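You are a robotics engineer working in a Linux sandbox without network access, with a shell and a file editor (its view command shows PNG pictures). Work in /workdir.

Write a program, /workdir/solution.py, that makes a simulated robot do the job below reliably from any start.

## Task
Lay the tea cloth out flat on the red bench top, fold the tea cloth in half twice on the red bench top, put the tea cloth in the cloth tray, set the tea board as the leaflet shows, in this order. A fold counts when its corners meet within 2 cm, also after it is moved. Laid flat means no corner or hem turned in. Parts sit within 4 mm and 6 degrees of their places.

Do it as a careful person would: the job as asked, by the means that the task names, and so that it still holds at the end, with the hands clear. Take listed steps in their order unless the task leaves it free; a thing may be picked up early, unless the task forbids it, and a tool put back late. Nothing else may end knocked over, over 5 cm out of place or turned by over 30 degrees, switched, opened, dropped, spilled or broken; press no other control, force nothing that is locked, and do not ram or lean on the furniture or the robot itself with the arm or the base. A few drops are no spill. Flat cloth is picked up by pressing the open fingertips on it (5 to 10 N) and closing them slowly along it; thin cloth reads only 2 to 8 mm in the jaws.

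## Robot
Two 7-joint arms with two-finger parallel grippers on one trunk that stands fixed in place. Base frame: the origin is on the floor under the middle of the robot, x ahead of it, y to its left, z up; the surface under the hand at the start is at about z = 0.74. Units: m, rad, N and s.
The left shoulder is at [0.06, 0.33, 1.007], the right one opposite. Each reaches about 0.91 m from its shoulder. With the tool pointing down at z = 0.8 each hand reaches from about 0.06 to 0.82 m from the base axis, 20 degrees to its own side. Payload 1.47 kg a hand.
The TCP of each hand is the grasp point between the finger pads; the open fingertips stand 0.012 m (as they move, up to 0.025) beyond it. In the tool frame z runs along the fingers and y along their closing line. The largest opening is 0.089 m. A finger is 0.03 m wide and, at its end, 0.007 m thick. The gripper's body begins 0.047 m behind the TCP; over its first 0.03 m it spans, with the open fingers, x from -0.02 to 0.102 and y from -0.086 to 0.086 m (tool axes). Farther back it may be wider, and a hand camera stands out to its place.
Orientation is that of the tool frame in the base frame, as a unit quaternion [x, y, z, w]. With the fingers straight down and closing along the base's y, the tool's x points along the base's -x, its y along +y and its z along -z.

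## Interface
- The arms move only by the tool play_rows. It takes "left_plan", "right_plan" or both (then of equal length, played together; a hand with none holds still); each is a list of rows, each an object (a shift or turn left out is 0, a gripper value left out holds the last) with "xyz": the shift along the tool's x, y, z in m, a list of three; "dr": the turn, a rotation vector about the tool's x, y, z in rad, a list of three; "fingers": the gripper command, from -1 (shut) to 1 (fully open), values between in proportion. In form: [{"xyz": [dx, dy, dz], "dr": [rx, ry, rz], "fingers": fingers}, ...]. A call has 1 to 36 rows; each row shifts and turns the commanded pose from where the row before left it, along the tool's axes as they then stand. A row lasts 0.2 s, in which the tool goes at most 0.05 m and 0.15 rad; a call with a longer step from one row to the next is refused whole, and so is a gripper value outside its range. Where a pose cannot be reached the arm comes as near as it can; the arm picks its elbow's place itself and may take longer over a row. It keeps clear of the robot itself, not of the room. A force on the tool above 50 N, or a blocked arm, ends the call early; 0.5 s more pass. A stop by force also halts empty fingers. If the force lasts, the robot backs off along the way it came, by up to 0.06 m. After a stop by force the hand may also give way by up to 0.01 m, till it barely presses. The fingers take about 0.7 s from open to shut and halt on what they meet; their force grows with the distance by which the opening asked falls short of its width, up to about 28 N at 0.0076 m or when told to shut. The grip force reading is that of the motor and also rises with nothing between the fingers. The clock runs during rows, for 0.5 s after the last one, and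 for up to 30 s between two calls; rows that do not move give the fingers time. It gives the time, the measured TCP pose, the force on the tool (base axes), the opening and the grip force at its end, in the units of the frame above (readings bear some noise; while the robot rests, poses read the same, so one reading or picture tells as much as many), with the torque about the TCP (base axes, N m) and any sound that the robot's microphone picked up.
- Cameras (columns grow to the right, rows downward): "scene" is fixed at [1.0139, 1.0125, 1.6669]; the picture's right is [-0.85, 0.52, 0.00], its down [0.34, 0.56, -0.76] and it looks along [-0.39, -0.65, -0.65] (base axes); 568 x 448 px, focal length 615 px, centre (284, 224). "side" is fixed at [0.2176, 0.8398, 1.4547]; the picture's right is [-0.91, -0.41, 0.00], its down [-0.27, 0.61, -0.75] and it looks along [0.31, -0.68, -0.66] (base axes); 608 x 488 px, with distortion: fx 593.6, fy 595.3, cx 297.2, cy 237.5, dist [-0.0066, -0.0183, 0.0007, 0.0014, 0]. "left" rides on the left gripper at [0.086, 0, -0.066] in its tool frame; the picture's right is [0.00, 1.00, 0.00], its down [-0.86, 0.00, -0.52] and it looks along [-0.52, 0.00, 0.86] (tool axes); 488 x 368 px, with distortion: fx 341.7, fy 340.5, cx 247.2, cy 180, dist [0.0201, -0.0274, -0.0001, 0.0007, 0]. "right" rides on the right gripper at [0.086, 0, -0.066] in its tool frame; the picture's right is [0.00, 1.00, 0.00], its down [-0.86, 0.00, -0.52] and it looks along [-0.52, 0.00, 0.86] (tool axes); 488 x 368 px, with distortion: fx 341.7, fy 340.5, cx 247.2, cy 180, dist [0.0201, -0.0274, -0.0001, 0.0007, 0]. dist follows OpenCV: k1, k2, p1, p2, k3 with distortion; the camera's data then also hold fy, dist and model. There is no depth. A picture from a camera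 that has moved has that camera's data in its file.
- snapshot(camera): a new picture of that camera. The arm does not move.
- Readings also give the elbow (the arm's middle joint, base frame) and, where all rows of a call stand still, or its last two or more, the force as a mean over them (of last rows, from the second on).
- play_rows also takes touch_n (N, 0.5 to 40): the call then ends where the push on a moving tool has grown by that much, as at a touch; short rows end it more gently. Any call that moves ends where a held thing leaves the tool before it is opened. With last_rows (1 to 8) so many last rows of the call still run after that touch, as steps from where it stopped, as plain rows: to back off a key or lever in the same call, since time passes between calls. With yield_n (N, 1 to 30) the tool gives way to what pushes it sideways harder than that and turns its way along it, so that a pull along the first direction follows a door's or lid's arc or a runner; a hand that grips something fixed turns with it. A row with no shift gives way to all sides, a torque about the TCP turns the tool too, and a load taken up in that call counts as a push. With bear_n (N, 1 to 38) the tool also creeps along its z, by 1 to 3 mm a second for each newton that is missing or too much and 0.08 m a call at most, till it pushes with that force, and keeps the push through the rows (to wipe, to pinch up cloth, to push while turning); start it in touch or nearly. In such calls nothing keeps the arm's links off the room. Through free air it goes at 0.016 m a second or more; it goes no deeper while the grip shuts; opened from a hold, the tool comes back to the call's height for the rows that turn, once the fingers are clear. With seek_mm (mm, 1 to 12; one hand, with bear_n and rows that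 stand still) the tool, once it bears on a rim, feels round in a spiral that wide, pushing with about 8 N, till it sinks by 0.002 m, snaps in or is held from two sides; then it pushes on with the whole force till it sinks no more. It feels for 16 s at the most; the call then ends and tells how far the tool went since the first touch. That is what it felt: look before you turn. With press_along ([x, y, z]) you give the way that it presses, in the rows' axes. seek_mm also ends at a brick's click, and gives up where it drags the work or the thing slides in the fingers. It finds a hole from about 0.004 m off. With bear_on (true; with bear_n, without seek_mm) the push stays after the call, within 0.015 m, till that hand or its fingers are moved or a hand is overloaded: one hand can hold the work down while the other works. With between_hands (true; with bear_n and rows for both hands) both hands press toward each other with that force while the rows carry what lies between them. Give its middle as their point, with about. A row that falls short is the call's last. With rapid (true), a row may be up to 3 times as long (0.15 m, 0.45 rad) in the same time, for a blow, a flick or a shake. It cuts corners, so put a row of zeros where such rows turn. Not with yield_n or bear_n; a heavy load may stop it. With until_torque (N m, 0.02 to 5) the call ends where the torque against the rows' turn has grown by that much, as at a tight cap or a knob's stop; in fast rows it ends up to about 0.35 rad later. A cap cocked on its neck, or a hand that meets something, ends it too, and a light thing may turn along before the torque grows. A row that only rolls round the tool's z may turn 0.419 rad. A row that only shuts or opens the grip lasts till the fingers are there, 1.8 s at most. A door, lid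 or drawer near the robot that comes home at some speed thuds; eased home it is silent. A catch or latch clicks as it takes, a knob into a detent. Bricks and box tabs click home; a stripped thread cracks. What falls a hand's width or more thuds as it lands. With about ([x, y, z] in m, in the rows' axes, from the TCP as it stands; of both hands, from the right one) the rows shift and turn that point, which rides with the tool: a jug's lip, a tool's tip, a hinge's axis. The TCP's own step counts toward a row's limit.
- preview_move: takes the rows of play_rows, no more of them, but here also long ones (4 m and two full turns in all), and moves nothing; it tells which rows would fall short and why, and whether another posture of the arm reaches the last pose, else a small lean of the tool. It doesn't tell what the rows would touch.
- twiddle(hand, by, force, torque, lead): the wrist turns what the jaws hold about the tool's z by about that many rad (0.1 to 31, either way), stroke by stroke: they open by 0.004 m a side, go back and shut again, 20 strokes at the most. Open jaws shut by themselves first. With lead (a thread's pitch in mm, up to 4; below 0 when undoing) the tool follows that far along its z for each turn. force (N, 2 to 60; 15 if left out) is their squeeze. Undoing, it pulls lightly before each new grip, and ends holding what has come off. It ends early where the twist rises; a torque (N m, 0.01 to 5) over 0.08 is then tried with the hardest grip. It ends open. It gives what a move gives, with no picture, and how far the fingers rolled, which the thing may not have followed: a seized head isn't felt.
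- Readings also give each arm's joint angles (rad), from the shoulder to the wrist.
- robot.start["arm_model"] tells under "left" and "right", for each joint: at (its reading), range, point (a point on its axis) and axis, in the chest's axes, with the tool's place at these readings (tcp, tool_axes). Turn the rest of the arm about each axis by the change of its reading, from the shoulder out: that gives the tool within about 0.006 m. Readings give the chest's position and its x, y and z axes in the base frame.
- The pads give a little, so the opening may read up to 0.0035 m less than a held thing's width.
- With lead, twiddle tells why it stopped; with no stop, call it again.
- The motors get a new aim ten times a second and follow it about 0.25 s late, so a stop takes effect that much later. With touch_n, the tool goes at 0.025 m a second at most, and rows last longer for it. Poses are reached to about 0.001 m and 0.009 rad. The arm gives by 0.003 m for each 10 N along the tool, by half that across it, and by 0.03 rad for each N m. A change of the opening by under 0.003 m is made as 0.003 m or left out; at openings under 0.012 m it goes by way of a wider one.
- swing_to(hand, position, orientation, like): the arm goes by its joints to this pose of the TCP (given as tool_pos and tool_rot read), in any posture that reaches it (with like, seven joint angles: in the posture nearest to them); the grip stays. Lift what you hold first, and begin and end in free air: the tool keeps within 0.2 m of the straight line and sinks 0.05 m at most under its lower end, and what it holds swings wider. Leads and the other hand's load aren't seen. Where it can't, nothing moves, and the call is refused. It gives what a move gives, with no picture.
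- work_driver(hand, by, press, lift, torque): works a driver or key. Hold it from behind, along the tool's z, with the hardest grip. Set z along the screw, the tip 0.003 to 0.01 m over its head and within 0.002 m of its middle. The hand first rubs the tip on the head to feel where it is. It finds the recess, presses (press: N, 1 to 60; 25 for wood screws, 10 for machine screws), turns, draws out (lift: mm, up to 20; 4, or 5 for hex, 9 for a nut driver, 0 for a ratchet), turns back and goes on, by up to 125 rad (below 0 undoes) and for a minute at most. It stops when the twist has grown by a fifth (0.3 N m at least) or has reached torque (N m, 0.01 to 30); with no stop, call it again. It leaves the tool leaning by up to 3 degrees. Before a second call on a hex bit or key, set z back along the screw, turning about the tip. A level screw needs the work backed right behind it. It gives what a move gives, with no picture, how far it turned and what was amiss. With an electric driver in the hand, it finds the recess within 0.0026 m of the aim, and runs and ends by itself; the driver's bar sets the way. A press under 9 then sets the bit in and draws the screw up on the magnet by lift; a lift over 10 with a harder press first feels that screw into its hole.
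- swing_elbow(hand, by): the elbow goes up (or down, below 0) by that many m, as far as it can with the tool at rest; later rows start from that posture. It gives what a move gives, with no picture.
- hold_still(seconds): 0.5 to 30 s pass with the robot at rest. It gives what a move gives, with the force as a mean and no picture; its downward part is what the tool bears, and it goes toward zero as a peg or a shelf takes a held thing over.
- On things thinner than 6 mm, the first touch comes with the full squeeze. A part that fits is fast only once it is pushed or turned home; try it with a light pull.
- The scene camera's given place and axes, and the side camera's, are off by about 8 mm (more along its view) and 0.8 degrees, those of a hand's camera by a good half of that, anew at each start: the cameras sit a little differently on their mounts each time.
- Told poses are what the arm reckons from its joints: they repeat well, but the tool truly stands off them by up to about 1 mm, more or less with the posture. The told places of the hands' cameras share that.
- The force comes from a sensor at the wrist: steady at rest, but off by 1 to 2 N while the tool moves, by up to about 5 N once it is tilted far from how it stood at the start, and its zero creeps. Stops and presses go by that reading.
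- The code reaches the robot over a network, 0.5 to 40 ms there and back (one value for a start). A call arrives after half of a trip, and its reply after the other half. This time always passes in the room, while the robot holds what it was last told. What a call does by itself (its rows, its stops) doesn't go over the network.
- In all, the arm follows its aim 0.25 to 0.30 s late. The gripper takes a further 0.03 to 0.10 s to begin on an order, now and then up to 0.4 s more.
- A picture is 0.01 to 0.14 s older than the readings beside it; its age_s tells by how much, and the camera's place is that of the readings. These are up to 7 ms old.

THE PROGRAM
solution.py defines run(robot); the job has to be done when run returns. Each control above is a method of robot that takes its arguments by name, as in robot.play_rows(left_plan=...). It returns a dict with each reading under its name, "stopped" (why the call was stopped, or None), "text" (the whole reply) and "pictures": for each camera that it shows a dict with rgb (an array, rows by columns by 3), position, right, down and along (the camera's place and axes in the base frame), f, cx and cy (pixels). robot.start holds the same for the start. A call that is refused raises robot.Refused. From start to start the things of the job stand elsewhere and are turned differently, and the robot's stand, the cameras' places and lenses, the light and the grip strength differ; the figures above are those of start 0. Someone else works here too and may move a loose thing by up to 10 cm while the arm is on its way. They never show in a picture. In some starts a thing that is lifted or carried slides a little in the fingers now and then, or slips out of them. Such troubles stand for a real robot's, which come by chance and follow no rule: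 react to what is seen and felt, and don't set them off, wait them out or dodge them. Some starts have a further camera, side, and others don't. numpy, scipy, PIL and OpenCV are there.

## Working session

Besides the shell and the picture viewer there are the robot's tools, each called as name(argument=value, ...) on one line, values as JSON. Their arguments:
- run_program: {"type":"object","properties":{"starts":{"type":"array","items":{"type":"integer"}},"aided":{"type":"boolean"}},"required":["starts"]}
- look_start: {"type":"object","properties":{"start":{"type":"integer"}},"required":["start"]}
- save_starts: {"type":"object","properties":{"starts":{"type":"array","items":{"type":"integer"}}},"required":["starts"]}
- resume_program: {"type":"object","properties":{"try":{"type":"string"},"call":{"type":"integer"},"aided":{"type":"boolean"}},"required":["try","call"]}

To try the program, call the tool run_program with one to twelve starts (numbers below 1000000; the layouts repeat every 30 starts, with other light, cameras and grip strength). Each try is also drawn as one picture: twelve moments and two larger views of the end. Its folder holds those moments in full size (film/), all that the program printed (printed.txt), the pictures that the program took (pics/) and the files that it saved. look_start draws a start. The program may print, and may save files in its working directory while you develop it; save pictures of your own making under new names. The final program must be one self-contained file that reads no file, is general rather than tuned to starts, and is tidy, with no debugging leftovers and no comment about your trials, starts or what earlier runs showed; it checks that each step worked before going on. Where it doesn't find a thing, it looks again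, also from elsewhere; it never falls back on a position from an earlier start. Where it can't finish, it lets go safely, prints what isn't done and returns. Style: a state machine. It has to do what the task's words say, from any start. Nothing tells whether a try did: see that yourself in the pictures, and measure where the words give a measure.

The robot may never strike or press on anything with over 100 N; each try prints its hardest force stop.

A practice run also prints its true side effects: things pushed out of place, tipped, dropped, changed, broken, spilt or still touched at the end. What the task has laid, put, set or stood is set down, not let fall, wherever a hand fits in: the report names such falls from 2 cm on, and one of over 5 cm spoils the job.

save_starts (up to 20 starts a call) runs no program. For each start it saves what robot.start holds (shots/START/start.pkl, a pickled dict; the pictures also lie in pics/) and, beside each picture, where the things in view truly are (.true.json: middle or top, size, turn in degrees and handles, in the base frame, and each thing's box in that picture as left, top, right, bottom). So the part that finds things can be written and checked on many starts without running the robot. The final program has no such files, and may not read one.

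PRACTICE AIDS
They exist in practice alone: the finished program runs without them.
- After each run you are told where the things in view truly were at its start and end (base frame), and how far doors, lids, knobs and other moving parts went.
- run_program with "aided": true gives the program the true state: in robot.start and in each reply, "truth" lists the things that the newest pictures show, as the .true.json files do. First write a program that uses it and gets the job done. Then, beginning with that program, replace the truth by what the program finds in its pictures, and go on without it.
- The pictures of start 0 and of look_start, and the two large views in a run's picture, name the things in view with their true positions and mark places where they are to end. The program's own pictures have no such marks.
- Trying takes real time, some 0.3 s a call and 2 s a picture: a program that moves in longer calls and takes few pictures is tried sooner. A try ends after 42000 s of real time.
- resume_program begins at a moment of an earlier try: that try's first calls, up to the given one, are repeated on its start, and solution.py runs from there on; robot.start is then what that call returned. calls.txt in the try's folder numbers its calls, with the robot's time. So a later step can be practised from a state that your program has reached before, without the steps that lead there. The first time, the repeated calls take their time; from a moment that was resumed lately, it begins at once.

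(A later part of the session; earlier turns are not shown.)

```bash
cd /workdir; cat dev/m_cloth.py | head -c 29000
```

```text
CLOTH_SIDE = 0.295
CHECK = 0.0297
FIRST_STRIPES = np.array([0.003, 0.025])  # how far from a hem the first stripe of the check may lie
SHUT_TIP = tip_length(0.003)
PLEAT, SMALL_PLEAT = 0.055, 0.04
HEM_INSET = 0.014
BLUNT = 0.0105
TOW_RANGE = 0.085
SIDE_OPENING = 0.06
FLAP_TRACK = (  # in the second fold: how far the hand still has to go, its shift to the first fold, its height and its lean
    (0.18, 0, 0.05, 0.4), (0.13, 0, 0.05, 0.2), (0.06, 0, 0.042, 0.1), (0.015, 0.0015, 0.028, -0.1), (0, 0.0025, 0.018, -0.45))


def tips_at(hand, xy, height, yaw, lean=(0, 0)):
    """The pose with the shut fingertips at a height over a place of the bench."""
    return pose_at(hand, above(xy, height), yaw, lean, beyond=SHUT_TIP)


def splay(hand, way):
    """The lean about a line along which both hands work that keeps each arm on its own side."""
    return -0.25 * SIDE[hand] * way[0] * across(way)


def level_lean(hand, xy, yaw, lean):
    """A lean together with what a far place needs, made about the closing line so that both fingertips stay level."""
    outward = tips_at(hand, xy, 0, yaw, lean)[4:] - lean
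    return heading(yaw) * np.clip(heading(yaw) @ lean + outward @ outward / (outward @ heading(yaw) + 1e-9), -0.6, 0.6)


def outline_of(mask, grid):
    """The edge of a region, anticlockwise, as points 2 mm apart."""
    found = cv2.findContours(mask.astype(np.uint8), cv2.RETR_EXTERNAL, cv2.CHAIN_APPROX_NONE)[0]
    edge = max(found, key=len)[:, 0, ::-1].astype(float)
    edge = grid.low + grid.cell * ndimage.gaussian_filter1d(edge, 1.5, axis=0, mode="wrap")
    edge = np.vstack([edge, edge[:1]])
    run = np.r_[0, np.cumsum(norm(np.diff(edge, axis=0)))]
    even = np.arange(0, run[-1], 0.002)
    edge = np.c_[np.interp(even, run, edge[:, 0]), np.interp(even, run, edge[:, 1])]
    return edge if cv2.contourArea(edge.astype(np.float32), True) > 0 else edge[::-1]


def fit_line(points):
    way = np.linalg.svd(points - points.mean(0), full_matrices=False)[2][0]
    return points.mean(0), way * np.sign(way @ (points[-1] - points[0]) + 1e-12)


def crossing(first, second):
    (p, e), (q, f) = first, second
    return p + e * np.linalg.solve(np.c_[e, -f], q - p)[0]


Hem = namedtuple("Hem", "way length")
Corner = namedtuple("Corner", "at hems skew index")
Lay = namedtuple("Lay", "grips pleat trail bearing")  # the pinches at a hem, which way along x the cloth is to trail, and which of its sides
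Tuck = namedtuple("Tuck", "at outward depth")  # the middle of an edge that is turned under, the way that it faces, and how far it goes under


def bend_of(edge, span):
    """How far an outline turns at each point, over so many points to either side."""
    return np.angle(((np.roll(edge, -span, 0) - edge) @ [1, 1j]) / ((edge - np.roll(edge, span, 0)) @ [1, 1j]))


def peaks_of(bend, least):
    return np.flatnonzero((bend == ndimage.maximum_filter1d(bend, 15, mode="wrap")) & (bend > least))


def corners_of(edge):
    """The corners of an outline, with the straight edges that leave them."""
    corners = []
    for i in peaks_of(bend_of(edge, 9), 0.84):
        lines, hems = [], []
        for way in (1, -1):
            points = edge[(i + way * np.arange(160)) % len(edge)]
            count = 10
            while count < 159:
                sag = (points[3:count + 1] - points[3]) @ across(unit(points[count + 1] - points[3]))
                if abs(sag).max() > 0.003 + 0.00005 * count:
                    break
                count += 1
            lines.append(fit_line(points[3:min(count, 36)]))
            hems.append(Hem(lines[-1][1], count * 0.002))
        angle = np.arccos(np.clip(hems[0].way @ hems[1].way, -1, 1))
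        if 0.5 < angle < 2.3:
            tip = crossing(*lines)
            corners.append(Corner(tip if norm(tip - edge[i]) < 0.008 else edge[i], hems, abs(angle - PI / 2), i))
    return corners


def quad_of(edge):
    """The four corners that the straight sides of a roughly rectangular outline make."""
    box = cv2.boxPoints(cv2.minAreaRect((edge * 1000).astype(np.float32))) / 1000
    lines = []
    for p, q in zip(box, np.roll(box, -1, 0)):
        along, off = (edge - p) @ unit(q - p) / norm(q - p), abs((edge - p) @ across(unit(q - p)))
        points = edge[(along > 0.1) & (along < 0.9) & (off < 0.03)]
        lines.append(fit_line(points if len(points) >= 10 else np.array([p, q])))
    return np.array([crossing(lines[i - 1], lines[i]) for i in range(4)])


def cloth_cells(view, grid, level):
    image, shown = view.plan(grid, BENCH_Z + level, view.tints())
    mask = shown & (image[..., 0] > 0.3) & (image[..., 1] > -0.17) & (image[..., 2] > -0.9)
    return ndimage.binary_opening(ndimage.binary_closing(mask, iterations=2))


def inward_of(edge, span):
    """The way into a region at each point of its outline."""
    ways = np.roll(edge, -span, 0) - np.roll(edge, span, 0)
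    return ways[:, ::-1] * [-1, 1] / norm(ways)[:, None]


def beat_along(edge, light, grid):
    """For each point of an outline, how well the check repeats along it: well at a hem, badly at a fold on the bias."""
    rows = grid.sample(light, edge[:, None] + np.arange(0.004, 0.021, 0.004)[:, None] * inward_of(edge, 5)[:, None])
    rows -= ndimage.gaussian_filter1d(rows, 7, axis=0, mode="wrap")
    wave = rows.mean(1) * np.exp(2j * PI * 0.002 * np.arange(len(edge)) / CHECK)
    real, imaginary, power = ndimage.gaussian_filter1d([wave.real, wave.imag, (rows ** 2).mean(1)], 10, mode="wrap")
    return 2 * (real ** 2 + imaginary ** 2) / (power + 1e-9)


def stripes_from(edge, light, grid):
    """For each point of an outline, the strength and phase of the stripes that run beside it, as a complex number."""
    depths = np.arange(0.003, 0.003 + CHECK, 0.001)
    rows = grid.sample(light, edge[:, None] + depths[:, None] * inward_of(edge, 9)[:, None])
    rows = rows.mean(1, keepdims=True) - rows
    return (rows * np.exp(2j * PI * depths / CHECK)).mean(1) / (rows.std(1) + 1e-9)


class Sight:
    """The cloth as it lies in a picture."""

    def __init__(self, view, grid, allowed, level):
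        image, shown = view.plan(grid, BENCH_Z + level)
        mask = largest(ndimage.binary_fill_holes(cloth_cells(view, grid, level) & allowed))
        self.area = mask.sum() * grid.cell ** 2
        if self.area < 0.004:
            raise Trouble("the cloth is not in view")
        self.edge = outline_of(mask, grid)
        light = np.log(image[..., 0] + np.float32(10))
        self.beat, self.stripes = beat_along(self.edge, light, grid), stripes_from(self.edge, light, grid)
        self.centre = grid.points()[mask].mean(0)
        slopes = (np.stack(np.gradient(cv2.GaussianBlur(light, (0, 0), 1.5)), -1) @ [1, 1j])[ndimage.binary_erosion(mask, iterations=4)]
        self.weave = np.angle((slopes ** 4 / (abs(slopes) ** 2 + 1e-9)).sum()) / 4
        depth = ndimage.distance_transform_edt(mask)
        self.core = grid.points()[depth > 0.8 * depth.max()]
        self.inner = grid.points()[depth > min(0.028 / grid.cell, 0.8 * depth.max())]
        room = ndimage.distance_transform_edt(shown & allowed) * grid.cell
        self.corners = [c for c in corners_of(self.edge) if grid.sample(room, c.at) > 0.004]
        self.quad = quad_of(self.edge)
        self.sides = norm(self.quad - np.roll(self.quad, 1, 0))
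        self.middles = (self.quad + np.roll(self.quad, 1, 0)) / 2
        self.tips, self.cuts = map(np.array, zip(*[self.corner_near(i) for i in range(4)]))

    def corner_near(self, i):
        """Where the hems at a corner of the quad meet, and how far short of that the cloth ends."""
        corner = self.quad[i]
        out = unit(unit(corner - self.quad[i - 1]) + unit(corner - self.quad[i - 3]))
        at = np.argmax(self.edge @ out)
        lines = [fit_line(self.edge[(at + way * np.arange(14, 34)) % len(self.edge)]) for way in (1, -1)]
        if abs(lines[0][1] @ lines[1][1]) > 0.6:
            return corner, max((corner - self.edge[at]) @ out, 0.02)
        tip = crossing(*lines)
        return tip, max((tip - self.edge[at]) @ out, (corner - self.edge[at]) @ out - 0.003)

    def dent(self):
        """How far the outline falls back from the quad, away from its corners."""
        inward = np.array([(self.edge - p) @ across(unit(q - p)) for p, q in zip(self.quad, np.roll(self.quad, -1, 0))])
        return abs(inward).min(0)[norm(self.edge[:, None] - self.quad).min(1) > 0.02].max()

    def open_share(self):
        return self.area / CLOTH_SIDE ** 2

    def blunt_towards(self, way):
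        """How much more is missing at the corners on the side that a way points to than at the others."""
        return np.sign((self.quad - self.centre) @ way) @ np.clip(self.cuts - 0.007, 0, 0.03)

    def hem_fit(self, way):
        """How well the stripes fit a hem on the side that a way points to."""
        side = ((self.edge - self.centre) @ way > 0) & (abs((self.edge - self.centre) @ across(way)) < 0.09)
        return (self.stripes[side].mean() * np.exp(-2j * PI * FIRST_STRIPES / CHECK)).real.max()

    def short_towards(self, way):
        """How short the cloth is along a way, weighted by how likely it is turned under on that side."""
        doubt = np.clip(0.7 + 4 * (self.hem_fit(-way) - self.hem_fit(way)), -0.5, 1.3)
        return doubt * np.clip(CLOTH_SIDE - 0.012 - np.ptp(self.edge @ way), 0, 0.03)

    def corner_gap(self, bearing):
        """How far apart the corners of the folded cloth show in its outline, if its first fold faces about this way."""
        ways = self.middles - np.roll(self.middles, 2, 0)
        way = unit(ways[np.argmax(ways @ heading(bearing))])
        tips = [self.edge[np.argmax(self.edge @ (left * across(way) - back * way))] for left, back in ((1, 0.3), (0.3, 1))]
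        return norm(tips[0] - tips[1])

    def is_flat(self):
        return self.open_share() > 0.97 and self.sides.min() > 0.285 and self.cuts.max() < BLUNT and self.dent() < 0.008

    def is_stack(self):
        return 0.12 < self.sides.min() and self.sides.max() < 0.175 and self.dent() < 0.02

    def is_folded(self, bearing):
        return self.is_stack() and self.sides.max() < 0.168 and self.dent() < 0.012 and self.corner_gap(bearing) < 0.0195

    def stretches(self):
        """Stretches of the outline that may be hems, as their likelihood and indices, the likeliest first."""
        edge, count = self.edge, len(self.edge)
        bend = bend_of(edge, 12).clip(0, 1.5)
        total = np.r_[0, np.cumsum(np.tile(self.beat - 0.22, 3))] * 0.002
        first, steps = np.mgrid[:count, 60:152]
        last = (first + steps) % count
        scores = total[first + steps] - total[first] + norm(edge[last] - edge[first]) - 0.002 * steps + 0.02 * (bend[first] + bend[last])
        while scores.max() > 0.06:
            best = np.unravel_index(scores.argmax(), scores.shape)
            yield scores[best], (first[best] + np.arange(steps[best] + 1)) % count
            scores[abs((first + steps / 2 - first[best] - steps[best] / 2 + count / 2) % count - count / 2) < 70] = 0

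    def span_and_sag(self, path):
        """How far apart the ends of a stretch are, and how far its points lie inward of the line between them."""
        points = self.edge[path] - self.edge[path[0]]
        return norm(points[-1]), points @ across(unit(points[-1]))

    def tucks(self, tried):
        """The edges at which the cloth is narrower than it should be, the worst first, and those last that face ways already tried."""
        hull = cv2.approxPolyDP(cv2.convexHull((1000 * self.edge).astype(np.float32)), 3.5, True)[:, 0] / 1000
        options = []
        for start, end in zip(hull, np.roll(hull, -1, 0)):
            outward = across(unit(end - start)) * np.sign(across(end - start) @ (start - self.centre))
            depth = CLOTH_SIDE * abs(turned(outward, -self.weave)).sum() - np.ptp(self.edge @ outward)
            if depth > 0.008 and norm(end - start) > 0.014:
                doubt = np.clip(1 + 3 * (self.hem_fit(-outward) - self.hem_fit(outward)), 0.5, 1.5) if norm(end - start) > 0.15 else 1
                repeats = sum(outward @ way > 0.85 for way in tried)
                options.append((min(depth, norm(end - start) / 2) * doubt / (1 + 3 * repeats), Tuck((start + end) / 2, outward, depth)))
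        dbg(log, "tucks", [(round(1000 * w), round(angle_of(t.outward), 1), round(1000 * t.depth)) for w, t in options])
        return [tuck for _, tuck in sorted(options, key=lambda option: -option[0])]

    def whole_hems(self):
        """The hems that lie nearly straight, anticlockwise: each end's place and the way along the hem from there."""
        hems = []
        for score, path in self.stretches():
            span, sag = self.span_and_sag(path)
            if score > 0.085 and span > 0.235 and abs(sag).max() < 0.033:
                lines = [(self.edge[own[0]], *fit_line(self.edge[own[5:38]])) for own in (path, path[::-1])]
                hems.append([(middle + way * (way @ (end - middle)), way) for end, middle, way in lines])
        return hems

    def straight_sides(self):
        """The same for the sides of the quad, as far as the outline keeps to them."""
        hems = []
        for start, end in zip(self.quad, np.roll(self.quad, -1, 0)):
            way = unit(end - start) * np.sign(across(end - start) @ (self.centre - start))
            runs = (self.edge[abs((self.edge - start) @ across(way)) < 0.009] - start) @ way
            if len(runs) and np.ptp(runs) > 0.21:
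                ends = [self.edge[np.argmin(norm(self.edge - start - run * way))] for run in (runs.min() + 0.02, runs.max() - 0.02)]
                hems.append([(ends[0] - 0.02 * way, way), (ends[1] + 0.02 * way, -way)])
        return hems

    def slack_hems(self):
        """Pairs of spots on the cloth that a slack hem may join, the likelier ones first. One spot is at the sharper end,
        the other well short of the rounder end, where the cloth may be rolled under."""
        count, bend, options = len(self.edge), bend_of(self.edge, 9), []
        spots = self.edge + 0.018 * inward_of(self.edge, 9)
        for first, last in permutations(peaks_of(bend, 0.75), 2):
            path = (first + np.arange((last - first) % count + 1)) % count
            span, sag = self.span_and_sag(path)
            if 70 < len(path) < 165 and span > 0.11:
                detour = 0.002 * len(path) - span + sag.min()
                score = 0.002 * self.beat[path].sum() - 3 * detour + 0.08 * bend[path].min() + 0.04 * (bend[first] + bend[last])
                options.append((score, spots[path[[0, -28] if bend[first] > bend[last] else [-1, 27]]]))
        return [pair for _, pair in sorted(options, key=lambda option: -option[0])]


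def lay_track(length, drag):
    """How far a hand still has to go, and its height, as it lays down what hangs from it."""
    arc = [(1.0, 1.0, 1.0), (0.66, 0.79, 0.5), (0.24, 0.39, 0.3), (0.06, 0.16, 0.2)]
    return ([(length + drag + 0.025, length + 0.025)]
            + [(length * far + drag * share, length * high) for far, high, share in arc] + [(0, 0.01)])


def scrape_track(far):
    """The same for a cloth whose end is let down over an edge so far away, and then drawn back across it."""
    return [(far - run, high) for run, high in ((-0.025, 0.31), (-0.025, 0.235), (0.07, 0.185), (0.17, 0.09), (0.215, 0.04), (far - 0.01, 0.03), (far, 0.01))]


class Cloth:
    """Looks at the cloth, pinches it and lets it go."""

    def __init__(self, arms, bench):
        self.arms, self.bench = arms, bench
        self.inward = {}

    def look(self, hand, at, distance=0.5, level=0.002, within=None):
        grid = Grid(at - 0.3, at + 0.3, 0.0015)
        self.arms.move({hand: view_pose(above(at - [0.06 * distance, 0], 0), distance, PI, hand=hand)}, width=OPEN)
        view = self.arms.view(hand)
        sight = Sight(view, grid, within.distance(grid.points()) < 0.04 if within else self.bench.open_cells(grid), level)
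        dbg(show_sight, self, view, sight, grid)
        return sight

    def retire(self, hands):
        self.arms.shift(hands, [0, 0, 0.1])
        self.arms.park(hands)

    def lift_off(self, hands):
        """Takes hands off the cloth, slowly at first, and opens them in case it has caught between the fingers."""
        self.arms.nudge({hand: [np.array([0, 0, z]) for z in (0.0007,) * 5 + (0.01, 0.015)] for hand in hands})
        self.arms.grip(hands, 0.06)
        self.retire(hands)

    def holds(self, hand):
        return 0.0006 < self.arms.width(hand) < 0.012

    def let_go(self):
        """Lays down whatever hangs from the hands, and takes them away."""
        arms, zone = self.arms, self.bench.zone
        holders = [hand for hand in HANDS if self.holds(hand) and arms.tip(hand)[2] > BENCH_Z + 0.04]
        away = [hand for hand in HANDS if hand not in holders and norm(arms.pose(hand)[:3] - arms.rest[hand][:3]) > 0.03]
        for hand in away:
            arms.grip([hand], np.clip(arms.width(hand) + 0.02, 0.05, OPEN))
        for hand in sorted(away, key=lambda hand: -arms.pose(hand)[0]):
            arms.shift([hand], [0, 0, max(BENCH_Z + 0.16 - arms.pose(hand)[2], 0)], step=0.02, rapid=False)
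            arms.park([hand])
        if holders:
            arms.move({hand: [tips_at(hand, zone + [far, SIDE[hand] * 0.1], high, arms.pose(hand)[3])
                              for far, high in ((0.05, 0.3), (0.02, 0.15), (-0.1, 0.03))] for hand in holders}, step=0.03, rapid=False)
            arms.grip(holders, 0.05)
            arms.shift(holders, [0, 0, 0.05], step=0.02, rapid=False)
            self.retire(holders)

    def grip_yaw(self, hand, place, way, turn=None):
        """The yaw for jaws that close along a way; with a turn, they are to lay out the cloth afterwards."""
        ends = [] if turn is None else [self.bench.zone + [x, SIDE[hand] * 0.15] for x in (-0.15, 0.15)]
        changes = np.array([0] + [turn + easy_yaw(hand, place) - easy_yaw(hand, end) for end in ends])

        def cost(yaw):
            strain = abs(twist(hand, place, yaw) + changes).max()
            facing = heading(yaw + (turn or 0))
            distances, heights = self.bench.surroundings(place - 0.09 * heading(yaw))
            return (max(strain, 2.2) + 10 * max(strain - 2.8, 0) + max(facing[1] * SIDE[hand], 0) + 0.05 * facing[0]
                    + 100 * max(0.045 - distances[heights > 0.07].min(), 0))
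        return min((angle_of(way) + PI / 2, angle_of(way) - PI / 2), key=cost)

    def strain(self, places, yaws, splayed=False):
        """How hard it is for both hands to work at these places at once."""
        gap = min(arm_gap({hand: tips_at(hand, places[hand], z, yaws[hand], splayed * splay(hand, across(heading(yaws[hand])))) for hand in HANDS})
                  for z in (0, 0.12))
        return 10 * sum(max(reach(hand, places[hand]) - 0.66, 0) for hand in HANDS) + 100 * max(-0.003 - gap, 0)

    def pinch(self, grips, width, lead=1.0, lift=0.025, splayed=False):
        """Gathers a pleat. Each hand's grip is the place of its outer finger, the way to its inner
        finger and its yaw; with a lead of 1 the inner finger stays put, with 0 both move alike."""
        arms = self.arms
        ways = {}
        for hand, (place, inward, yaw) in grips.items():
            middle = place + inward * (width / 2 + 0.0035)
            lean = level_lean(hand, middle, yaw, splayed * splay(hand, inward))
            ways[hand] = [pose_at(hand, above(middle, z), yaw, lean, tip_length(width)) for z in (0.12, 0.035)]
        arms.move(ways, width=width)
        for hand in grips:
            arms.shift([hand], [0, 0, BENCH_Z - 0.008 - arms.tip(hand)[2]], step=0.005, touch_n=3)
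        self.inward.update({hand: rotation(arms.pose(hand)).T @ np.r_[grips[hand][1], 0] for hand in grips})
        self.slide_jaws(grips, np.r_[np.arange(width, 0.0125, -0.006), 0], lead, 9)
        arms.shift(grips, [0, 0, lift], step=0.0125)
        dbg(st, arms, "held", grips)
        if not all(self.holds(hand) for hand in grips):
            raise Trouble("the pinch holds no cloth")

    def slide_jaws(self, hands, widths, lead, force):
        plans = {hand: [{}, {}] + [{"fingers": finger_command(new), "xyz": (self.inward[hand] * lead * (old - new) / 2).tolist()}
                                   for old, new in zip(widths, widths[1:])] + [{}] for hand in hands}
        self.arms.play(plans, bear_n=force)

    def unpinch(self, hands, width=PLEAT, lead=1.0, floor=0.002):
        """Presses the pleats down and draws them out again."""
        arms = self.arms
        arms.move({hand: arms.pose(hand) + [0, 0, BENCH_Z + floor - arms.tip(hand)[2], 0, 0, 0] for hand in hands}, step=0.01)
        self.slide_jaws(hands, np.r_[0.003, np.arange(0.012, width + 0.008, 0.006)], lead, 6)
        arms.shift(hands, [0, 0, 0.04], step=0.02, rapid=False)

    def slip_off(self, hand, width, *then):
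        """Opens a hand a little and draws it back along its fingers."""
        arms = self.arms
        arms.grip([hand], width)
        pose = arms.pose(hand)
        arms.move({hand: [pose - np.r_[0.033 * rotation(pose)[:, 2], 0, 0, 0], *then]}, step=0.02)


class Spreader(Cloth):
    """Gets the cloth to lie flat."""

    def take_up(self, sight, bearing):
        """Takes the cloth by the top of a heap, or else by a pleat on one side, and lifts it. Returns the hand."""
        arms = self.arms
        top, place = (points[np.argmax(points @ heading(bearing))] for points in (sight.core, sight.inner))
        hand = "left" if reach("left", place) < max(reach("right", place), 0.62) else "right"
        way = across(unit(place - SHOULDER[hand][:2]))
        yaw = self.grip_yaw(hand, place, way)
        if sight.open_share() < 0.6 and sight.dent() > 0.02:
            arms.move({hand: [tips_at(hand, top, z, yaw) for z in (0.13, 0.075)]}, width=0.04)
            arms.move({hand: tips_at(hand, top, 0.02, yaw)}, step=0.005, touch_n=2)
            arms.grip([hand], 0)
            dbg(st, arms, "ridge", [hand])
            if not self.holds(hand):
                arms.grip([hand], 0.06)
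        if not self.holds(hand):
            self.pinch({hand: (place - 0.025 * way, way, yaw)}, 0.043, 0)
        arms.move({hand: tips_at(hand, arms.tip(hand), 0.42, yaw)}, step=0.03)
        return hand

    def put_down(self, hand, place, spread):
        """Lets down what hangs from a hand, drawing it out by so much to either side of a place."""
        spots = [(place + [0, SIDE[hand] * spread * share], high) for share, high in ((-0.7, 0.42), (-0.7, 0.32), (0.2, 0.15), (1, 0.03))]
        self.arms.move({hand: [tips_at(hand, spot, high, easy_yaw(hand, place)) for spot, high in spots]}, step=0.03)
        self.arms.grip([hand], 0.05)
        self.lift_off([hand])

    def stretch(self, most):
        arms = self.arms
        apart = arms.tip("left") - arms.tip("right")
        arms.move({hand: arms.pose(hand) + np.r_[SIDE[hand] * unit(apart) * (most - norm(apart)) / 2, 0, 0, 0] for hand in HANDS},
                  step=0.005, touch_n=1.5)
        dbg(log, "stretch", norm(apart), norm(arms.tip("left") - arms.tip("right")))
        return norm(arms.tip("left") - arms.tip("right"))

    def lay_pair(self, trail, press=True):
        """Lifts the hem that both hands hold, squares it to the robot and lays it down, trailing to +x or -x.
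        Trailing to -x, the bench's edge scrapes out what is turned under."""
        arms, zone = self.arms, self.bench.zone
        apart = (arms.tip("left") - arms.tip("right"))[:2]
        middle = (arms.tip("left") + arms.tip("right"))[:2] / 2
        turn, most = wrap(PI / 2 - angle_of(apart)), norm(apart) + 0.03
        yaws = {hand: arms.pose(hand)[3] for hand in HANDS}

        def both(centre, high, span, done, lean):
            line, homeward = heading(angle_of(apart) + done * turn), np.interp(centre[0], [0.15, 0.33], [0.8, 0]) * (high > 0.15)
            return {hand: tips_at(hand, centre + SIDE[hand] * line * span / 2, high, yaws[hand] + done * turn,
                                  splay(hand, line) - SIDE[hand] * lean * line - [homeward, 0]) for hand in HANDS}

        def follow(stages, step):
            arms.move({hand: [stage[hand] for stage in stages] for hand in HANDS}, step=step)

        def crowding(end):
            places = [end + [0, SIDE[hand] * (most + 0.06) / 2] for hand in HANDS]
            return max(0.025 - self.bench.surroundings(places)[0].min(), 0)

        x = max(zone[0] - trail * (CLOTH_SIDE / 2 - HEM_INSET), 0.28)
        end = min((np.array([x, zone[1] + shift]) for shift in (0, 0.02, -0.02, 0.04, -0.04, 0.06, -0.06)), key=crowding)
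        room = self.bench.far - 0.03 - end[0] if trail > 0 else end[0] - 0.2
        track = lay_track(0.285, np.clip(room - 0.31, 0.01, 0.05))
        if trail < 0 and end[0] - self.bench.near < 0.42:
            track = scrape_track(end[0] - self.bench.near)
        start, top = end + [trail * track[0][0], 0], track[0][1] + 0.02
        span = min(norm(apart) - 0.005, 0.29)
        lifted = middle + 0.6 * (zone - middle)
        follow([both(middle, 0.08, span, 0, 0.1), both(lifted, top, span, 0, 0.2)]
               + [both(lifted + done * (start - lifted), top, span, done, 0.2) for done in (0.25, 0.5, 0.75, 1)], 0.035)
        span = self.stretch(most) - 0.004
        follow([both(end + [trail * far, 0], high, span, 1, 0.2 * min(high / 0.1, 1)) for far, high in track[:-1]]
               + [both(end, 0.028, span, 1, 0)] + press * [both(end, 0.006, span - 0.03, 1, 0)], 0.03)

    def drag(self, ways, width):
        """Presses each hand on the cloth at the first of its poses, and takes it through the others."""
        arms = self.arms
        arms.move({hand: [way[0] + [0, 0, z, 0, 0, 0] for z in (0.14, 0.05)] for hand, way in ways.items()}, width=width)
        for hand in ways:
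            arms.shift([hand], [0, 0, -0.063], step=0.005, touch_n=3)
        dbg(st, arms, "pressed", list(ways))
        if max(arms.tip(hand)[2] for hand in ways) > BENCH_Z + 0.025:
            raise Trouble("something hard lies under the cloth")
        arms.move({hand: way + np.array([0, 0, arms.pose(hand)[2] - way[0][2], 0, 0, 0]) for hand, way in ways.items()}, step=0.015, bear_n=5)
        dbg(st, arms, "drawn", list(ways))
        self.lift_off(list(ways))

    def slide_way(self, sight, points, way, most):
        """The poses, by hand, for sliding the cloth by the foremost of some points as far as there is room, and how far that is."""
        offsets = points - sight.centre
        place = points[np.argmax(offsets @ way - 0.7 * abs(offsets @ across(way)))]
        runs = np.linspace(0, max(most, 0), int(abs(most) / 0.02) + 2)
        outlines = sight.edge[::8] + runs[:, None, None] * way
        room = np.minimum(self.bench.surroundings(outlines)[0].min(-1), self.bench.inset(outlines))
        free = (room > np.minimum(room[0] - 0.002, 0.008)).all(1)
        options = []
        for hand, turn in product(HANDS, (0, 0.8, -0.8, 1.5, -1.5)):
            places = place + runs[:, None] * way
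            poses = np.array([tips_at(hand, at, 0.003, easy_yaw(hand, places.mean(0)) + turn) for at in places])
            gaps = self.bench.gaps(poses, 0.03)
            count = max(np.argmin(np.r_[free & (gaps > 0.007) & (abs(reach(hand, places) - 0.505) < 0.225), False]), 1)
            options.append((runs[count - 1] + min(gaps[:count].min(), 0.02) - 0.05 * abs(reach(hand, places).mean() - 0.47) - 0.003 * abs(turn),
                            {hand: poses[:count]}, runs[count - 1]))
        return max(options, key=lambda option: option[0])[1:]

    def slide_heap(self, sight, place):
        """Slides the cloth as it lies to a place. Returns whether the way was free."""
        by = place - sight.centre
        ways, run = self.slide_way(sight, sight.core, unit(by), norm(by))
        dbg(log, "slide", by, run)
        if run > 0.03:
            self.drag(ways, 0.03)
        return run > 0.03

    def shift_heap(self, sight):
        """Slides the cloth away from what stands by it, or else lifts it away."""
        bench = self.bench
        options = [(way, *self.slide_way(sight, sight.core, way, 0.16)) for way in FAN[::2]]
        _, ways, run = max(options, key=lambda option: 2 * option[2] - norm(sight.centre + option[2] * option[0] - bench.zone))
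        dbg(log, "shift", run)
        if run > 0.07:
            self.drag(ways, 0.03)
            return
        places = bench.zone + np.mgrid[-0.1:0.11:0.02, -0.2:0.21:0.02].reshape(2, -1).T
        room = np.min([bench.surroundings(places)[0].min(-1), bench.inset(places), norm(places - sight.centre)], axis=0)
        self.put_down(self.take_up(sight, 0), places[np.argmax(room)], 0)

    def tow(self, sight, tried):
        """Slides the cloth away from a blunt corner or a short side, so that what is turned under rolls out.
        It favours ways that were not tried lately, and returns the one it took, or None."""
        m
```

```bash
cd /workdir; cat dev/m_cloth.py | tail -c +28900
```

```text
       It favours ways that were not tried lately, and returns the one it took, or None."""
        middle = sight.quad.mean(0)
        blunt = np.clip((sight.cuts - 0.006) / 0.012, 0, 1.5)
        short = np.clip((CLOTH_SIDE - norm(sight.middles - np.roll(sight.middles, 2, 0))) / 0.02, 0, 1.5)
        options = []
        for start, need in zip([*sight.quad, *sight.middles], [*blunt, *(short + 0.4 * (blunt + np.roll(blunt, 1)))]):
            way, off = unit(middle - start), sight.centre - self.bench.zone
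            ways, run = self.slide_way(sight, sight.inner, way, np.sqrt(max(TOW_RANGE ** 2 - (off @ across(way)) ** 2, 0)) - off @ way)
            if run > 0.05:
                options.append(((need + 0.4) * min(run, 0.11) / (1 + 3 * sum(max(way @ old - 0.5, 0) * 2 for old in tried)), way, ways, run))
        if not options:
            return None
        _, way, ways, run = max(options, key=lambda option: option[0])
        dbg(log, "tow", way, run, list(ways), "blunt", blunt, "short", short)
        self.drag(ways, 0.03)
        return way

    def pair_ways(self, tracks):
        """The cost and each hand's poses for pressing on the cloth along its track, turning with the line between the hands."""
        def way(hand, offset):
            poses = []
            for at, line in zip(tracks[hand], tracks[OTHER[hand]] - tracks[hand]):
                yaw, lean = angle_of(line) + offset, np.interp(norm(line), [0.1, 0.14, 0.17, 0.26], [0.45, 0.3, 0.3, 0.01]) * unit(line)
                lean = tips_at(hand, at, 0, yaw, lean + 0.6 * splay(hand, unit(line)))[4:]
                poses.append(tips_at(hand, at + 0.027 * lean, 0.003, yaw, lean))
            twists = np.unwrap([twist(hand, pose, pose[3]) for pose in poses])
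            return (0.3 * abs(offset) + 10 * max(abs(twists).max() - 2.6, 0) + 5 * max(norm(poses[0][4:]) - 0.5, 0)
                    + 1000 * max(0.012 - self.bench.gaps(poses, 0.014).min(), 0)), np.array(poses)

        options = []
        for pair in product(*[sorted((way(hand, offset) for offset in np.linspace(-2, 2, 9)), key=lambda option: option[0])[:4] for hand in HANDS]):
            costs, ways = zip(*pair)
            gap = min(arm_gap(dict(zip(HANDS, poses))) for poses in zip(*ways))
            options.append((sum(costs) + 300 * max(-gap, 0), dict(zip(HANDS, ways))))
        return min(options, key=lambda option: option[0])

    def draw_ways(self, leader, corner, spot, body):
        """The cost and the poses for drawing a hem straight and square to the robot, with one hand at its corner.
        The other follows at a spot of the hem as far as there is room, so that what is rolled under behind it comes out."""
        bench, outward = self.bench, np.array([0, SIDE[leader]])
        turn = wrap(angle_of(outward) - angle_of(corner - spot))
        front = across(outward) * np.sign(across(corner - spot) @ (spot - body))
        wanted = spot + 0.07 * outward + front * max((corner - spot) @ front, -0.015)
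        shares = np.linspace(0, 1, 7)
        spans = np.maximum(np.interp(shares, [0, 0.4, 1], [0, 0.19, 0.22]), norm(corner - spot))
        ends = bench.zone + np.mgrid[-0.11:0.12:0.02, -0.2:0.21:0.02].reshape(2, -1).T
        ahead = ends + (spans[-1] + 0.03) * outward
        free = (bench.surroundings(ahead)[0].min(1) > 0.04) & (bench.inset(ahead) > 0) & ((ahead - bench.zone) @ outward < 0.29)
        track = np.linspace(spot, ends[np.argmin(norm((ends - wanted) * [0.7, 1]) + ~free)], len(shares))
        lines = [span * turned(unit(corner - spot), share * turn) for share, span in zip(shares, spans)]
        cost, ways = self.pair_ways({OTHER[leader]: track, leader: track + lines})
        return cost + 0.5 * abs(turn) + (front[0] < 0), ways

    def scrape_ways(self, sight, tuck, leader):
        """The cost and the poses for sliding a tuck out over the bench's edge and back, and how far that leaves the cloth turned."""
        bench, depth = self.bench, np.clip(tuck.depth, 0.02, 0.07)
        offsets = sight.inner - sight.centre
        front = offsets[np.argmin(norm(sight.inner - tuck.at + (depth + 0.032) * tuck.outward))]
        back = offsets[np.argmin(offsets @ tuck.outward + 0.5 * abs(offsets @ across(tuck.outward) - 0.03 * SIDE[leader]))]
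        turn = SIDE[leader] * PI / 2 + wrap(SIDE[leader] * PI / 2 - angle_of(tuck.outward))
        square = turn - wrap(4 * (sight.weave + turn) + 0.5 * SIDE[leader]) / 4 + 0.125 * SIDE[leader]
        out = np.array([bench.near + 0.017 - turned(front, turn)[0], bench.zone[1]])
        home = bench.zone + [0.02 + depth / 2, 0]
        stages = [*np.linspace(np.r_[sight.centre, 0], np.r_[bench.zone, turn], int(abs(turn) / 0.3) + 2),
                  np.r_[out, turn], *np.linspace(np.r_[home, turn], np.r_[home, square], 4)]
        cost, ways = self.pair_ways({hand: np.array([stage[:2] + turned(offset, stage[2]) for stage in stages])
                                     for hand, offset in ((leader, front), (OTHER[leader], back))})
        return cost + 0.5 * abs(turn), ways, square

    def scrape(self, sight, tried):
        """Lets the bench's edge open what is turned under. Returns the ways tried, as they face afterwards."""
        for tuck in sight.tucks(tried)[:3]:
            cost, ways, turn = min((self.scrape_ways(sight, tuck, leader) for leader in HANDS), key=lambda option: option[0])
            dbg(log, "scrape %.1f depth %.3f cost %.2f turn %.2f" % (angle_of(tuck.outward), tuck.depth, cost, turn))
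            if cost < 6:
                self.drag(ways, 0.014)
                return [turned(way, turn) for way in tried + [tuck.outward]]
        return tried

    def draw_hem(self, sight, skip):
        """Presses on both ends of a hem and draws it straight, skipping so many of the likelier ones. Returns whether it had room."""
        pairs = sight.slack_hems()[:4]
        pairs = dbg(pick_pairs, self, sight, pairs, skip)
        for pair in pairs[skip:] + pairs[:skip]:
            cost, ways = min((self.draw_ways(leader, *pair, sight.centre) for leader in HANDS), key=lambda option: option[0])
            dbg(log, "draw cost %.2f" % cost)
            if cost < 5:
                self.drag(ways, 0.014)
                return True
        return False

    def lay_by(self, hem, trail):
        """How hard it is to pinch both ends of a hem and to square it to the robot, so that the cloth trails along x; and how."""
        ends = dict(zip(HANDS, hem[::trail]))
        apart = ends["left"][0] - ends["right"][0]
        turn, pleat = wrap(PI / 2 - angle_of(apart)), PLEAT if norm(apart) > 0.268 else SMALL_PLEAT
        grips = {}
        for hand, (at, way) in ends.items():
            place = at + 0.007 * way + trail * SIDE[hand] * HEM_INSET * across(way)
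            grips[hand] = place, way, self.grip_yaw(hand, place, way, turn)
        strain = self.strain({hand: place + pleat * way for hand, (place, way, _) in grips.items()}, {hand: grips[hand][2] for hand in HANDS}, True)
        return 0.5 * abs(turn) + strain + 9 * (abs(turn) > 2.2), Lay(grips, pleat, trail, angle_of(across(hem[0][1])))

    def hem_grips(self, sight, trails=(1, -1), trailed=()):
        """The ways to lay the cloth anew by a hem that both hands can take. On a cloth that is nearly flat,
        those come first that let its faults trail over the bench's edge, and sides that have not trailed yet."""
        found, sides = [], sight.straight_sides() if sight.open_share() > 0.75 else []
        for hem in sides or sight.whole_hems():
            inward, options = across(hem[0][1]), []
            for trail in trails:
                cost, lay = self.lay_by(hem, trail)
                if cost < 2.5 and sides:
                    tries = sum(heading(old.bearing) @ inward > 0.7 and old.trail <= trail for old in trailed)
                    fault = sight.blunt_towards(inward) + min(sight.short_towards(inward), not tries)
                    options.append((cost + 2 * (trail > 0) + 2 * tries - 300 * fault, lay))
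                elif cost < 2.5:
                    options.append((cost + 3 * len(found), lay))
            if options:
                found.append(min(options, key=lambda option: option[0]))
        dbg(log, "hems", [(round(c, 1), round(l.bearing, 1), l.trail) for c, l in found])
        return [lay for _, lay in sorted(found, key=lambda option: option[0])]

    def lay_anew(self, lay):
        """Takes the cloth by both ends of a hem and lays it out again."""
        self.pinch(lay.grips, lay.pleat, splayed=True)
        self.lay_pair(lay.trail)
        self.unpinch(HANDS, lay.pleat)
        self.retire(HANDS)

    def turn_over(self, grips):
        """Takes the cloth by a hem and lays it on its other face. That hem stays folded over."""
        arms = self.arms
        self.pinch(grips, PLEAT, splayed=True)
        self.lay_pair(1, press=False)
        arms.grip(HANDS, 0.03)
        arms.move({hand: [arms.pose(hand) + [x, 0, z, 0, 0, 0] for x, z in ((-0.01, -0.017), (-0.06, -0.02))] for hand in HANDS}, step=0.012, rapid=False)
        self.lift_off(HANDS)

    def pull_apart(self, tips, cuts):
        """Holds the cloth down near the blunter of two opposite corners and draws out the other one."""
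        arms = self.arms
        insets = 0.035 + np.minimum(2 * np.maximum(cuts - 0.005, 0), 0.12)
        insets[np.argmin(cuts)] += 0.008
        options = []
        for order in ((0, 1), (1, 0)):
            ends = dict(zip(HANDS, order))
            outward = {hand: unit(tips[end] - tips[1 - end]) for hand, end in ends.items()}
            places = {hand: tips[end] - insets[end] * outward[hand] for hand, end in ends.items()}
            yaws = {hand: self.grip_yaw(hand, places[hand], outward[hand]) for hand in HANDS}
            options.append((self.strain(places, yaws) - outward["left"][1], ends, outward, places, yaws))
        _, ends, outward, places, yaws = min(options, key=lambda option: option[0])
        arms.move({hand: [tips_at(hand, places[hand], z, yaws[hand]) for z in (0.1, 0.025)] for hand in HANDS}, width=0)
        for hand in HANDS:
            arms.shift([hand], [0, 0, -0.033], step=0.005, touch_n=2)
        drawer = next(hand for hand in HANDS if ends[hand] == np.argmin(cuts))
        pull = np.clip(0.426 - norm(tips[0] - tips[1]), 0.007, 0.06)
        count = int(pull / 0.006) + 1
        arms.nudge({hand: [np.zeros(3)] + [np.r_[outward[hand] * pull / count * (hand == drawer), 0]] * count for hand in HANDS}, bear_n=4)
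        dbg(st, arms, "pulled %.3f" % pull)
        self.lift_off(HANDS)

    def smooth(self, sight):
        """Draws out both diagonals, the one with the blunter corner last."""
        for i in sorted((0, 1), key=lambda i: sight.cuts[i::2].max()):
            self.pull_apart(sight.tips[i::2], sight.cuts[i::2])


class Strip:
    """The once-folded cloth. Places on it are given from its right loose corner: along the hems, and back to the fold."""

    def __init__(self, corners):
        self.corners, self.along = corners, unit(corners[1] - corners[0])
        self.back = -across(self.along)

    def at(self, a, b):
        return self.corners[0] + a * self.along + b * self.back

    def holding(self, a, b, high, lean):
        """The pose in which the right hand keeps the short side square, with its fingers leaning along the hems."""
        slanted = rotation(np.r_[0, 0, 0, angle_of(-self.back), -0.33 * self.back])
        return tips_at("right", self.at(a, b), high, *attitude(Rot.from_rotvec(np.r_[lean * self.back, 0]).as_matrix() @ slanted))


class Folder(Cloth):
    """Folds the flat cloth and puts it away."""

    def fold_first(self, sight):
        """Lifts the middle line at both hems and lays the halves down together, keeping hold of it.
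        Returns where the loose corners should lie."""
        arms = self.arms
        ends = {hand: sight.middles[np.argmax(SIDE[hand] * sight.middles[:, 1])] for hand in HANDS}
        line = unit(ends["left"] - ends["right"])
        ends = {hand: ends[hand] - SIDE[hand] * 0.012 * line for hand in HANDS}
        way, todo = across(line), HANDS
        for aside in (0, 0.003, -0.003):
            self.pinch({hand: (ends[hand] + way * (aside - 0.0235), way, angle_of(-SIDE[hand] * line)) for hand in todo}, 0.04, 0, 0.01)
            todo = [hand for hand in todo if arms.width(hand) > 0.005]
            if not todo:
                break
            self.unpinch(todo, 0.04, 0)
        else:
            raise Trouble("the middle line does not come up cleanly")
        half = np.array([0, norm(ends["left"] - ends["right"]) / 2])
        track = lay_track(0.137, np.clip(self.bench.fold[0] - 0.41, 0.03, 0.06))
        ways = {}
        for hand in HANDS:
            lay = [tips_at(hand, self.bench.fold + SIDE[hand] * half - [far, 0], max(high, 0.02), -SIDE[hand] * PI / 2,
                           [-0.8 * (1 - (high - 0.01) / track[0][1]), 0]) for far, high in track]
            ways[hand] = [tips_at(hand, arms.tip(hand), 0.19, arms.pose(hand)[3]), lay[0] + [0, 0, 0.03, 0, 0, 0], *lay]
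        arms.move({hand: way[:3] for hand, way in ways.items()}, step=0.03)
        arms.wait(0.5)
        arms.move({hand: way[3:] for hand, way in ways.items()}, step=0.02)
        return self.bench.fold + np.array([[-0.129, -CLOTH_SIDE / 2], [-0.129, CLOTH_SIDE / 2]])

    def loose_corners(self, expected):
        """The loose corners at the right and the left end of the once-folded cloth."""
        corners = self.look("left", expected.mean(0) + [0.04, 0], 0.42).corners
        found = np.array([min([corner.at for corner in corners] + [place + 1], key=lambda at: norm(at - place)) for place in expected])
        dbg(log, "loose", found, "off", (found - expected) * 1000)
        if norm(found - expected).max() > 0.04:
            raise Trouble("the first fold is not clean")
        return found

    def take_side(self, corners):
        """The left hand raises the fold, so that the right can take the short side by its faces."""
        arms = self.arms
        self.slip_off("left", 0.016, tips_at("left", arms.tip("left") + [0.02, 0, 0], 0.12, -PI / 2))
        strip = Strip(self.loose_corners(corners))
        along, back, at = strip.along, strip.back, strip.at

        def ridge(a, b, high, lean=0.4):
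            return tips_at("left", at(a, b), high, angle_of(-along), -0.5 * along - lean * back)

        def side(a, high=0.026):
            return pose_at("right", above(at(a, 0.077), high), angle_of(-back) + 1.2, 1.1 * along, tip_length(SIDE_OPENING))

        arms.move({"left": ridge(0.117, 0.135, 0.14)}, width=0.045)
        arms.move({"right": tips_at("right", at(0.024, 0.107), 0.06, angle_of(along), -0.5 * back), "left": ridge(0.117, 0.135, 0.1)}, step=0.02)
        arms.move({"left": ridge(0.085, 0.11, 0.025)}, step=0.015)
        arms.grip(["left"], 0)
        dbg(st, arms, "ridge", ["left"])
        if not self.holds("left"):
            raise Trouble("the fold was missed")
        self.slip_off("right", 0.016, tips_at("right", at(-0.05, 0.13), 0.13, angle_of(along) + 0.3, 0.3 * along - 0.2 * back), side(-0.04, 0.1))
        arms.move({"left": ridge(0.091, 0.09, 0.068)}, step=0.015)
        for depth in (0.036, 0.045):
            arms.move({"right": side(-0.035, 0.04)}, width=SIDE_OPENING)
            dbg(side_shot, arms, "right", "raised")
            arms.move({"right": [side(-0.015), side(depth)]}, step=0.01)
            dbg(side_shot, arms, "right", "in")
            arms.grip(["right"], 0)
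            dbg(st, arms, "side", ["right"])
            dbg(side_shot, arms, "right", "shut")
            if 0.0018 < arms.width("right") < 0.005:
                break
            arms.grip(["right"], SIDE_OPENING)
            arms.move({"right": side(-0.015)}, step=0.01, rapid=False)
        else:
            raise Trouble("the short side was not taken whole")
        arms.move({"right": strip.holding(depth - 0.005, 0.055, 0.026, 0.7), "left": ridge(0.077, 0.122, 0.018, 0.6)}, step=0.01)
        self.slip_off("left", 0.02, ridge(0.177, 0.14, 0.15, 0))
        arms.shift(["right"], np.r_[-0.015 * along, 0], step=0.01)
        return strip.corners

    def fold_second(self, corners):
        """Turns over the short side that the right hand holds. Returns the middle of the folded cloth."""
        arms, strip = self.arms, Strip(self.loose_corners(corners))
        chord, length = strip.back @ (arms.tip("right")[:2] - strip.corners[0]), norm(strip.corners[1] - strip.corners[0])
        dbg(log, "chord %.3f tip to far end %.3f length %.3f" % (chord, norm(arms.tip("right")[:2] - strip.corners[1] - chord * strip.back), length))
        dbg(side_shot, arms, "right", "flat")
        arms.park(["left"])
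        end = length - CLOTH_SIDE + norm(arms.tip("right")[:2] - strip.at(length, chord)) - 0.002
        arms.move({"right": [strip.holding(end - to_go, chord + b, high, lean) for to_go, b, high, lean in FLAP_TRACK]}, step=0.02)
        dbg(scene_spread, arms, "held")
        self.slip_off("right", 0.02, tips_at("right", strip.at(end + 0.04, chord + 0.02), 0.11, angle_of(-strip.back)))
        self.retire(["right"])
        return strip.at(0.75 * length, CLOTH_SIDE / 4)

    def squeeze_edge(self, edge, way, yaw):
        """Takes all layers at an edge, with one finger on them and the other on the bench. Returns how far in it holds."""
        arms = self.arms
        for depth in (0.043, 0.05, 0.038):
            width = depth + 0.008
            middle = edge + way * (depth - width / 2)
            arms.move({"left": [pose_at("left", above(middle, z), yaw, 0.1 * way, tip_length(width)) for z in (0.08, 0.035)]}, width=width)
            arms.shift(["left"], [0, 0, BENCH_Z - 0.008 - arms.tip("left")[2]], step=0.005, touch_n=3)
            self.inward["left"] = rotation(arms.pose("left")).T @ np.r_[way, 0]
            self.slide_jaws(["left"], np.r_[np.arange(width, 0.0125, -0.004), 0], 1, 7)
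            dbg(st, arms, "shut", ["left"])
            arms.shift(["left"], [0, 0, 0.015], step=0.0075)
            dbg(st, arms, "edge", ["left"])
            if 0.0028 < arms.width("left") < 0.011:
                return depth
            self.unpinch(["left"], width, 1, 0.004)
        raise Trouble("the grip does not hold all layers")

    def stow(self, edge, places, yaws):
        """Takes the folded cloth by the edge of its first fold and draws it over the bench and the tray's rim."""
        arms = self.arms
        ways = np.c_[np.cos(yaws), np.sin(yaws)]
        arms.move({"left": tips_at("left", edge, 0.14, yaws[0] + PI / 2)})
        depth = self.squeeze_edge(edge, -ways[0], yaws[0] + PI / 2)
        spots = places + ((arms.tip("left")[:2] - places[0]) @ ways[0]) * ways
        to_go = np.r_[np.cumsum(norm(np.diff(spots, axis=0))[::-1])[::-1], 0]
        heights = np.interp(to_go, [0, 0.03, 0.08, 0.2, 0.28], [0.016, 0.04, 0.06, 0.06, 0.02])
        leans = np.interp(heights, [0.016, 0.06], [-0.1, 0.6])[:, None] * ways
        poses = [tips_at("left", *stage) for stage in zip(spots, heights, yaws + PI / 2, leans)]
        arms.move({"left": poses[1:]}, step=0.02)
        dbg(st, arms, "in tray", ["left"])
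        self.unpinch(["left"], depth + 0.004, 1, 0.009)
```

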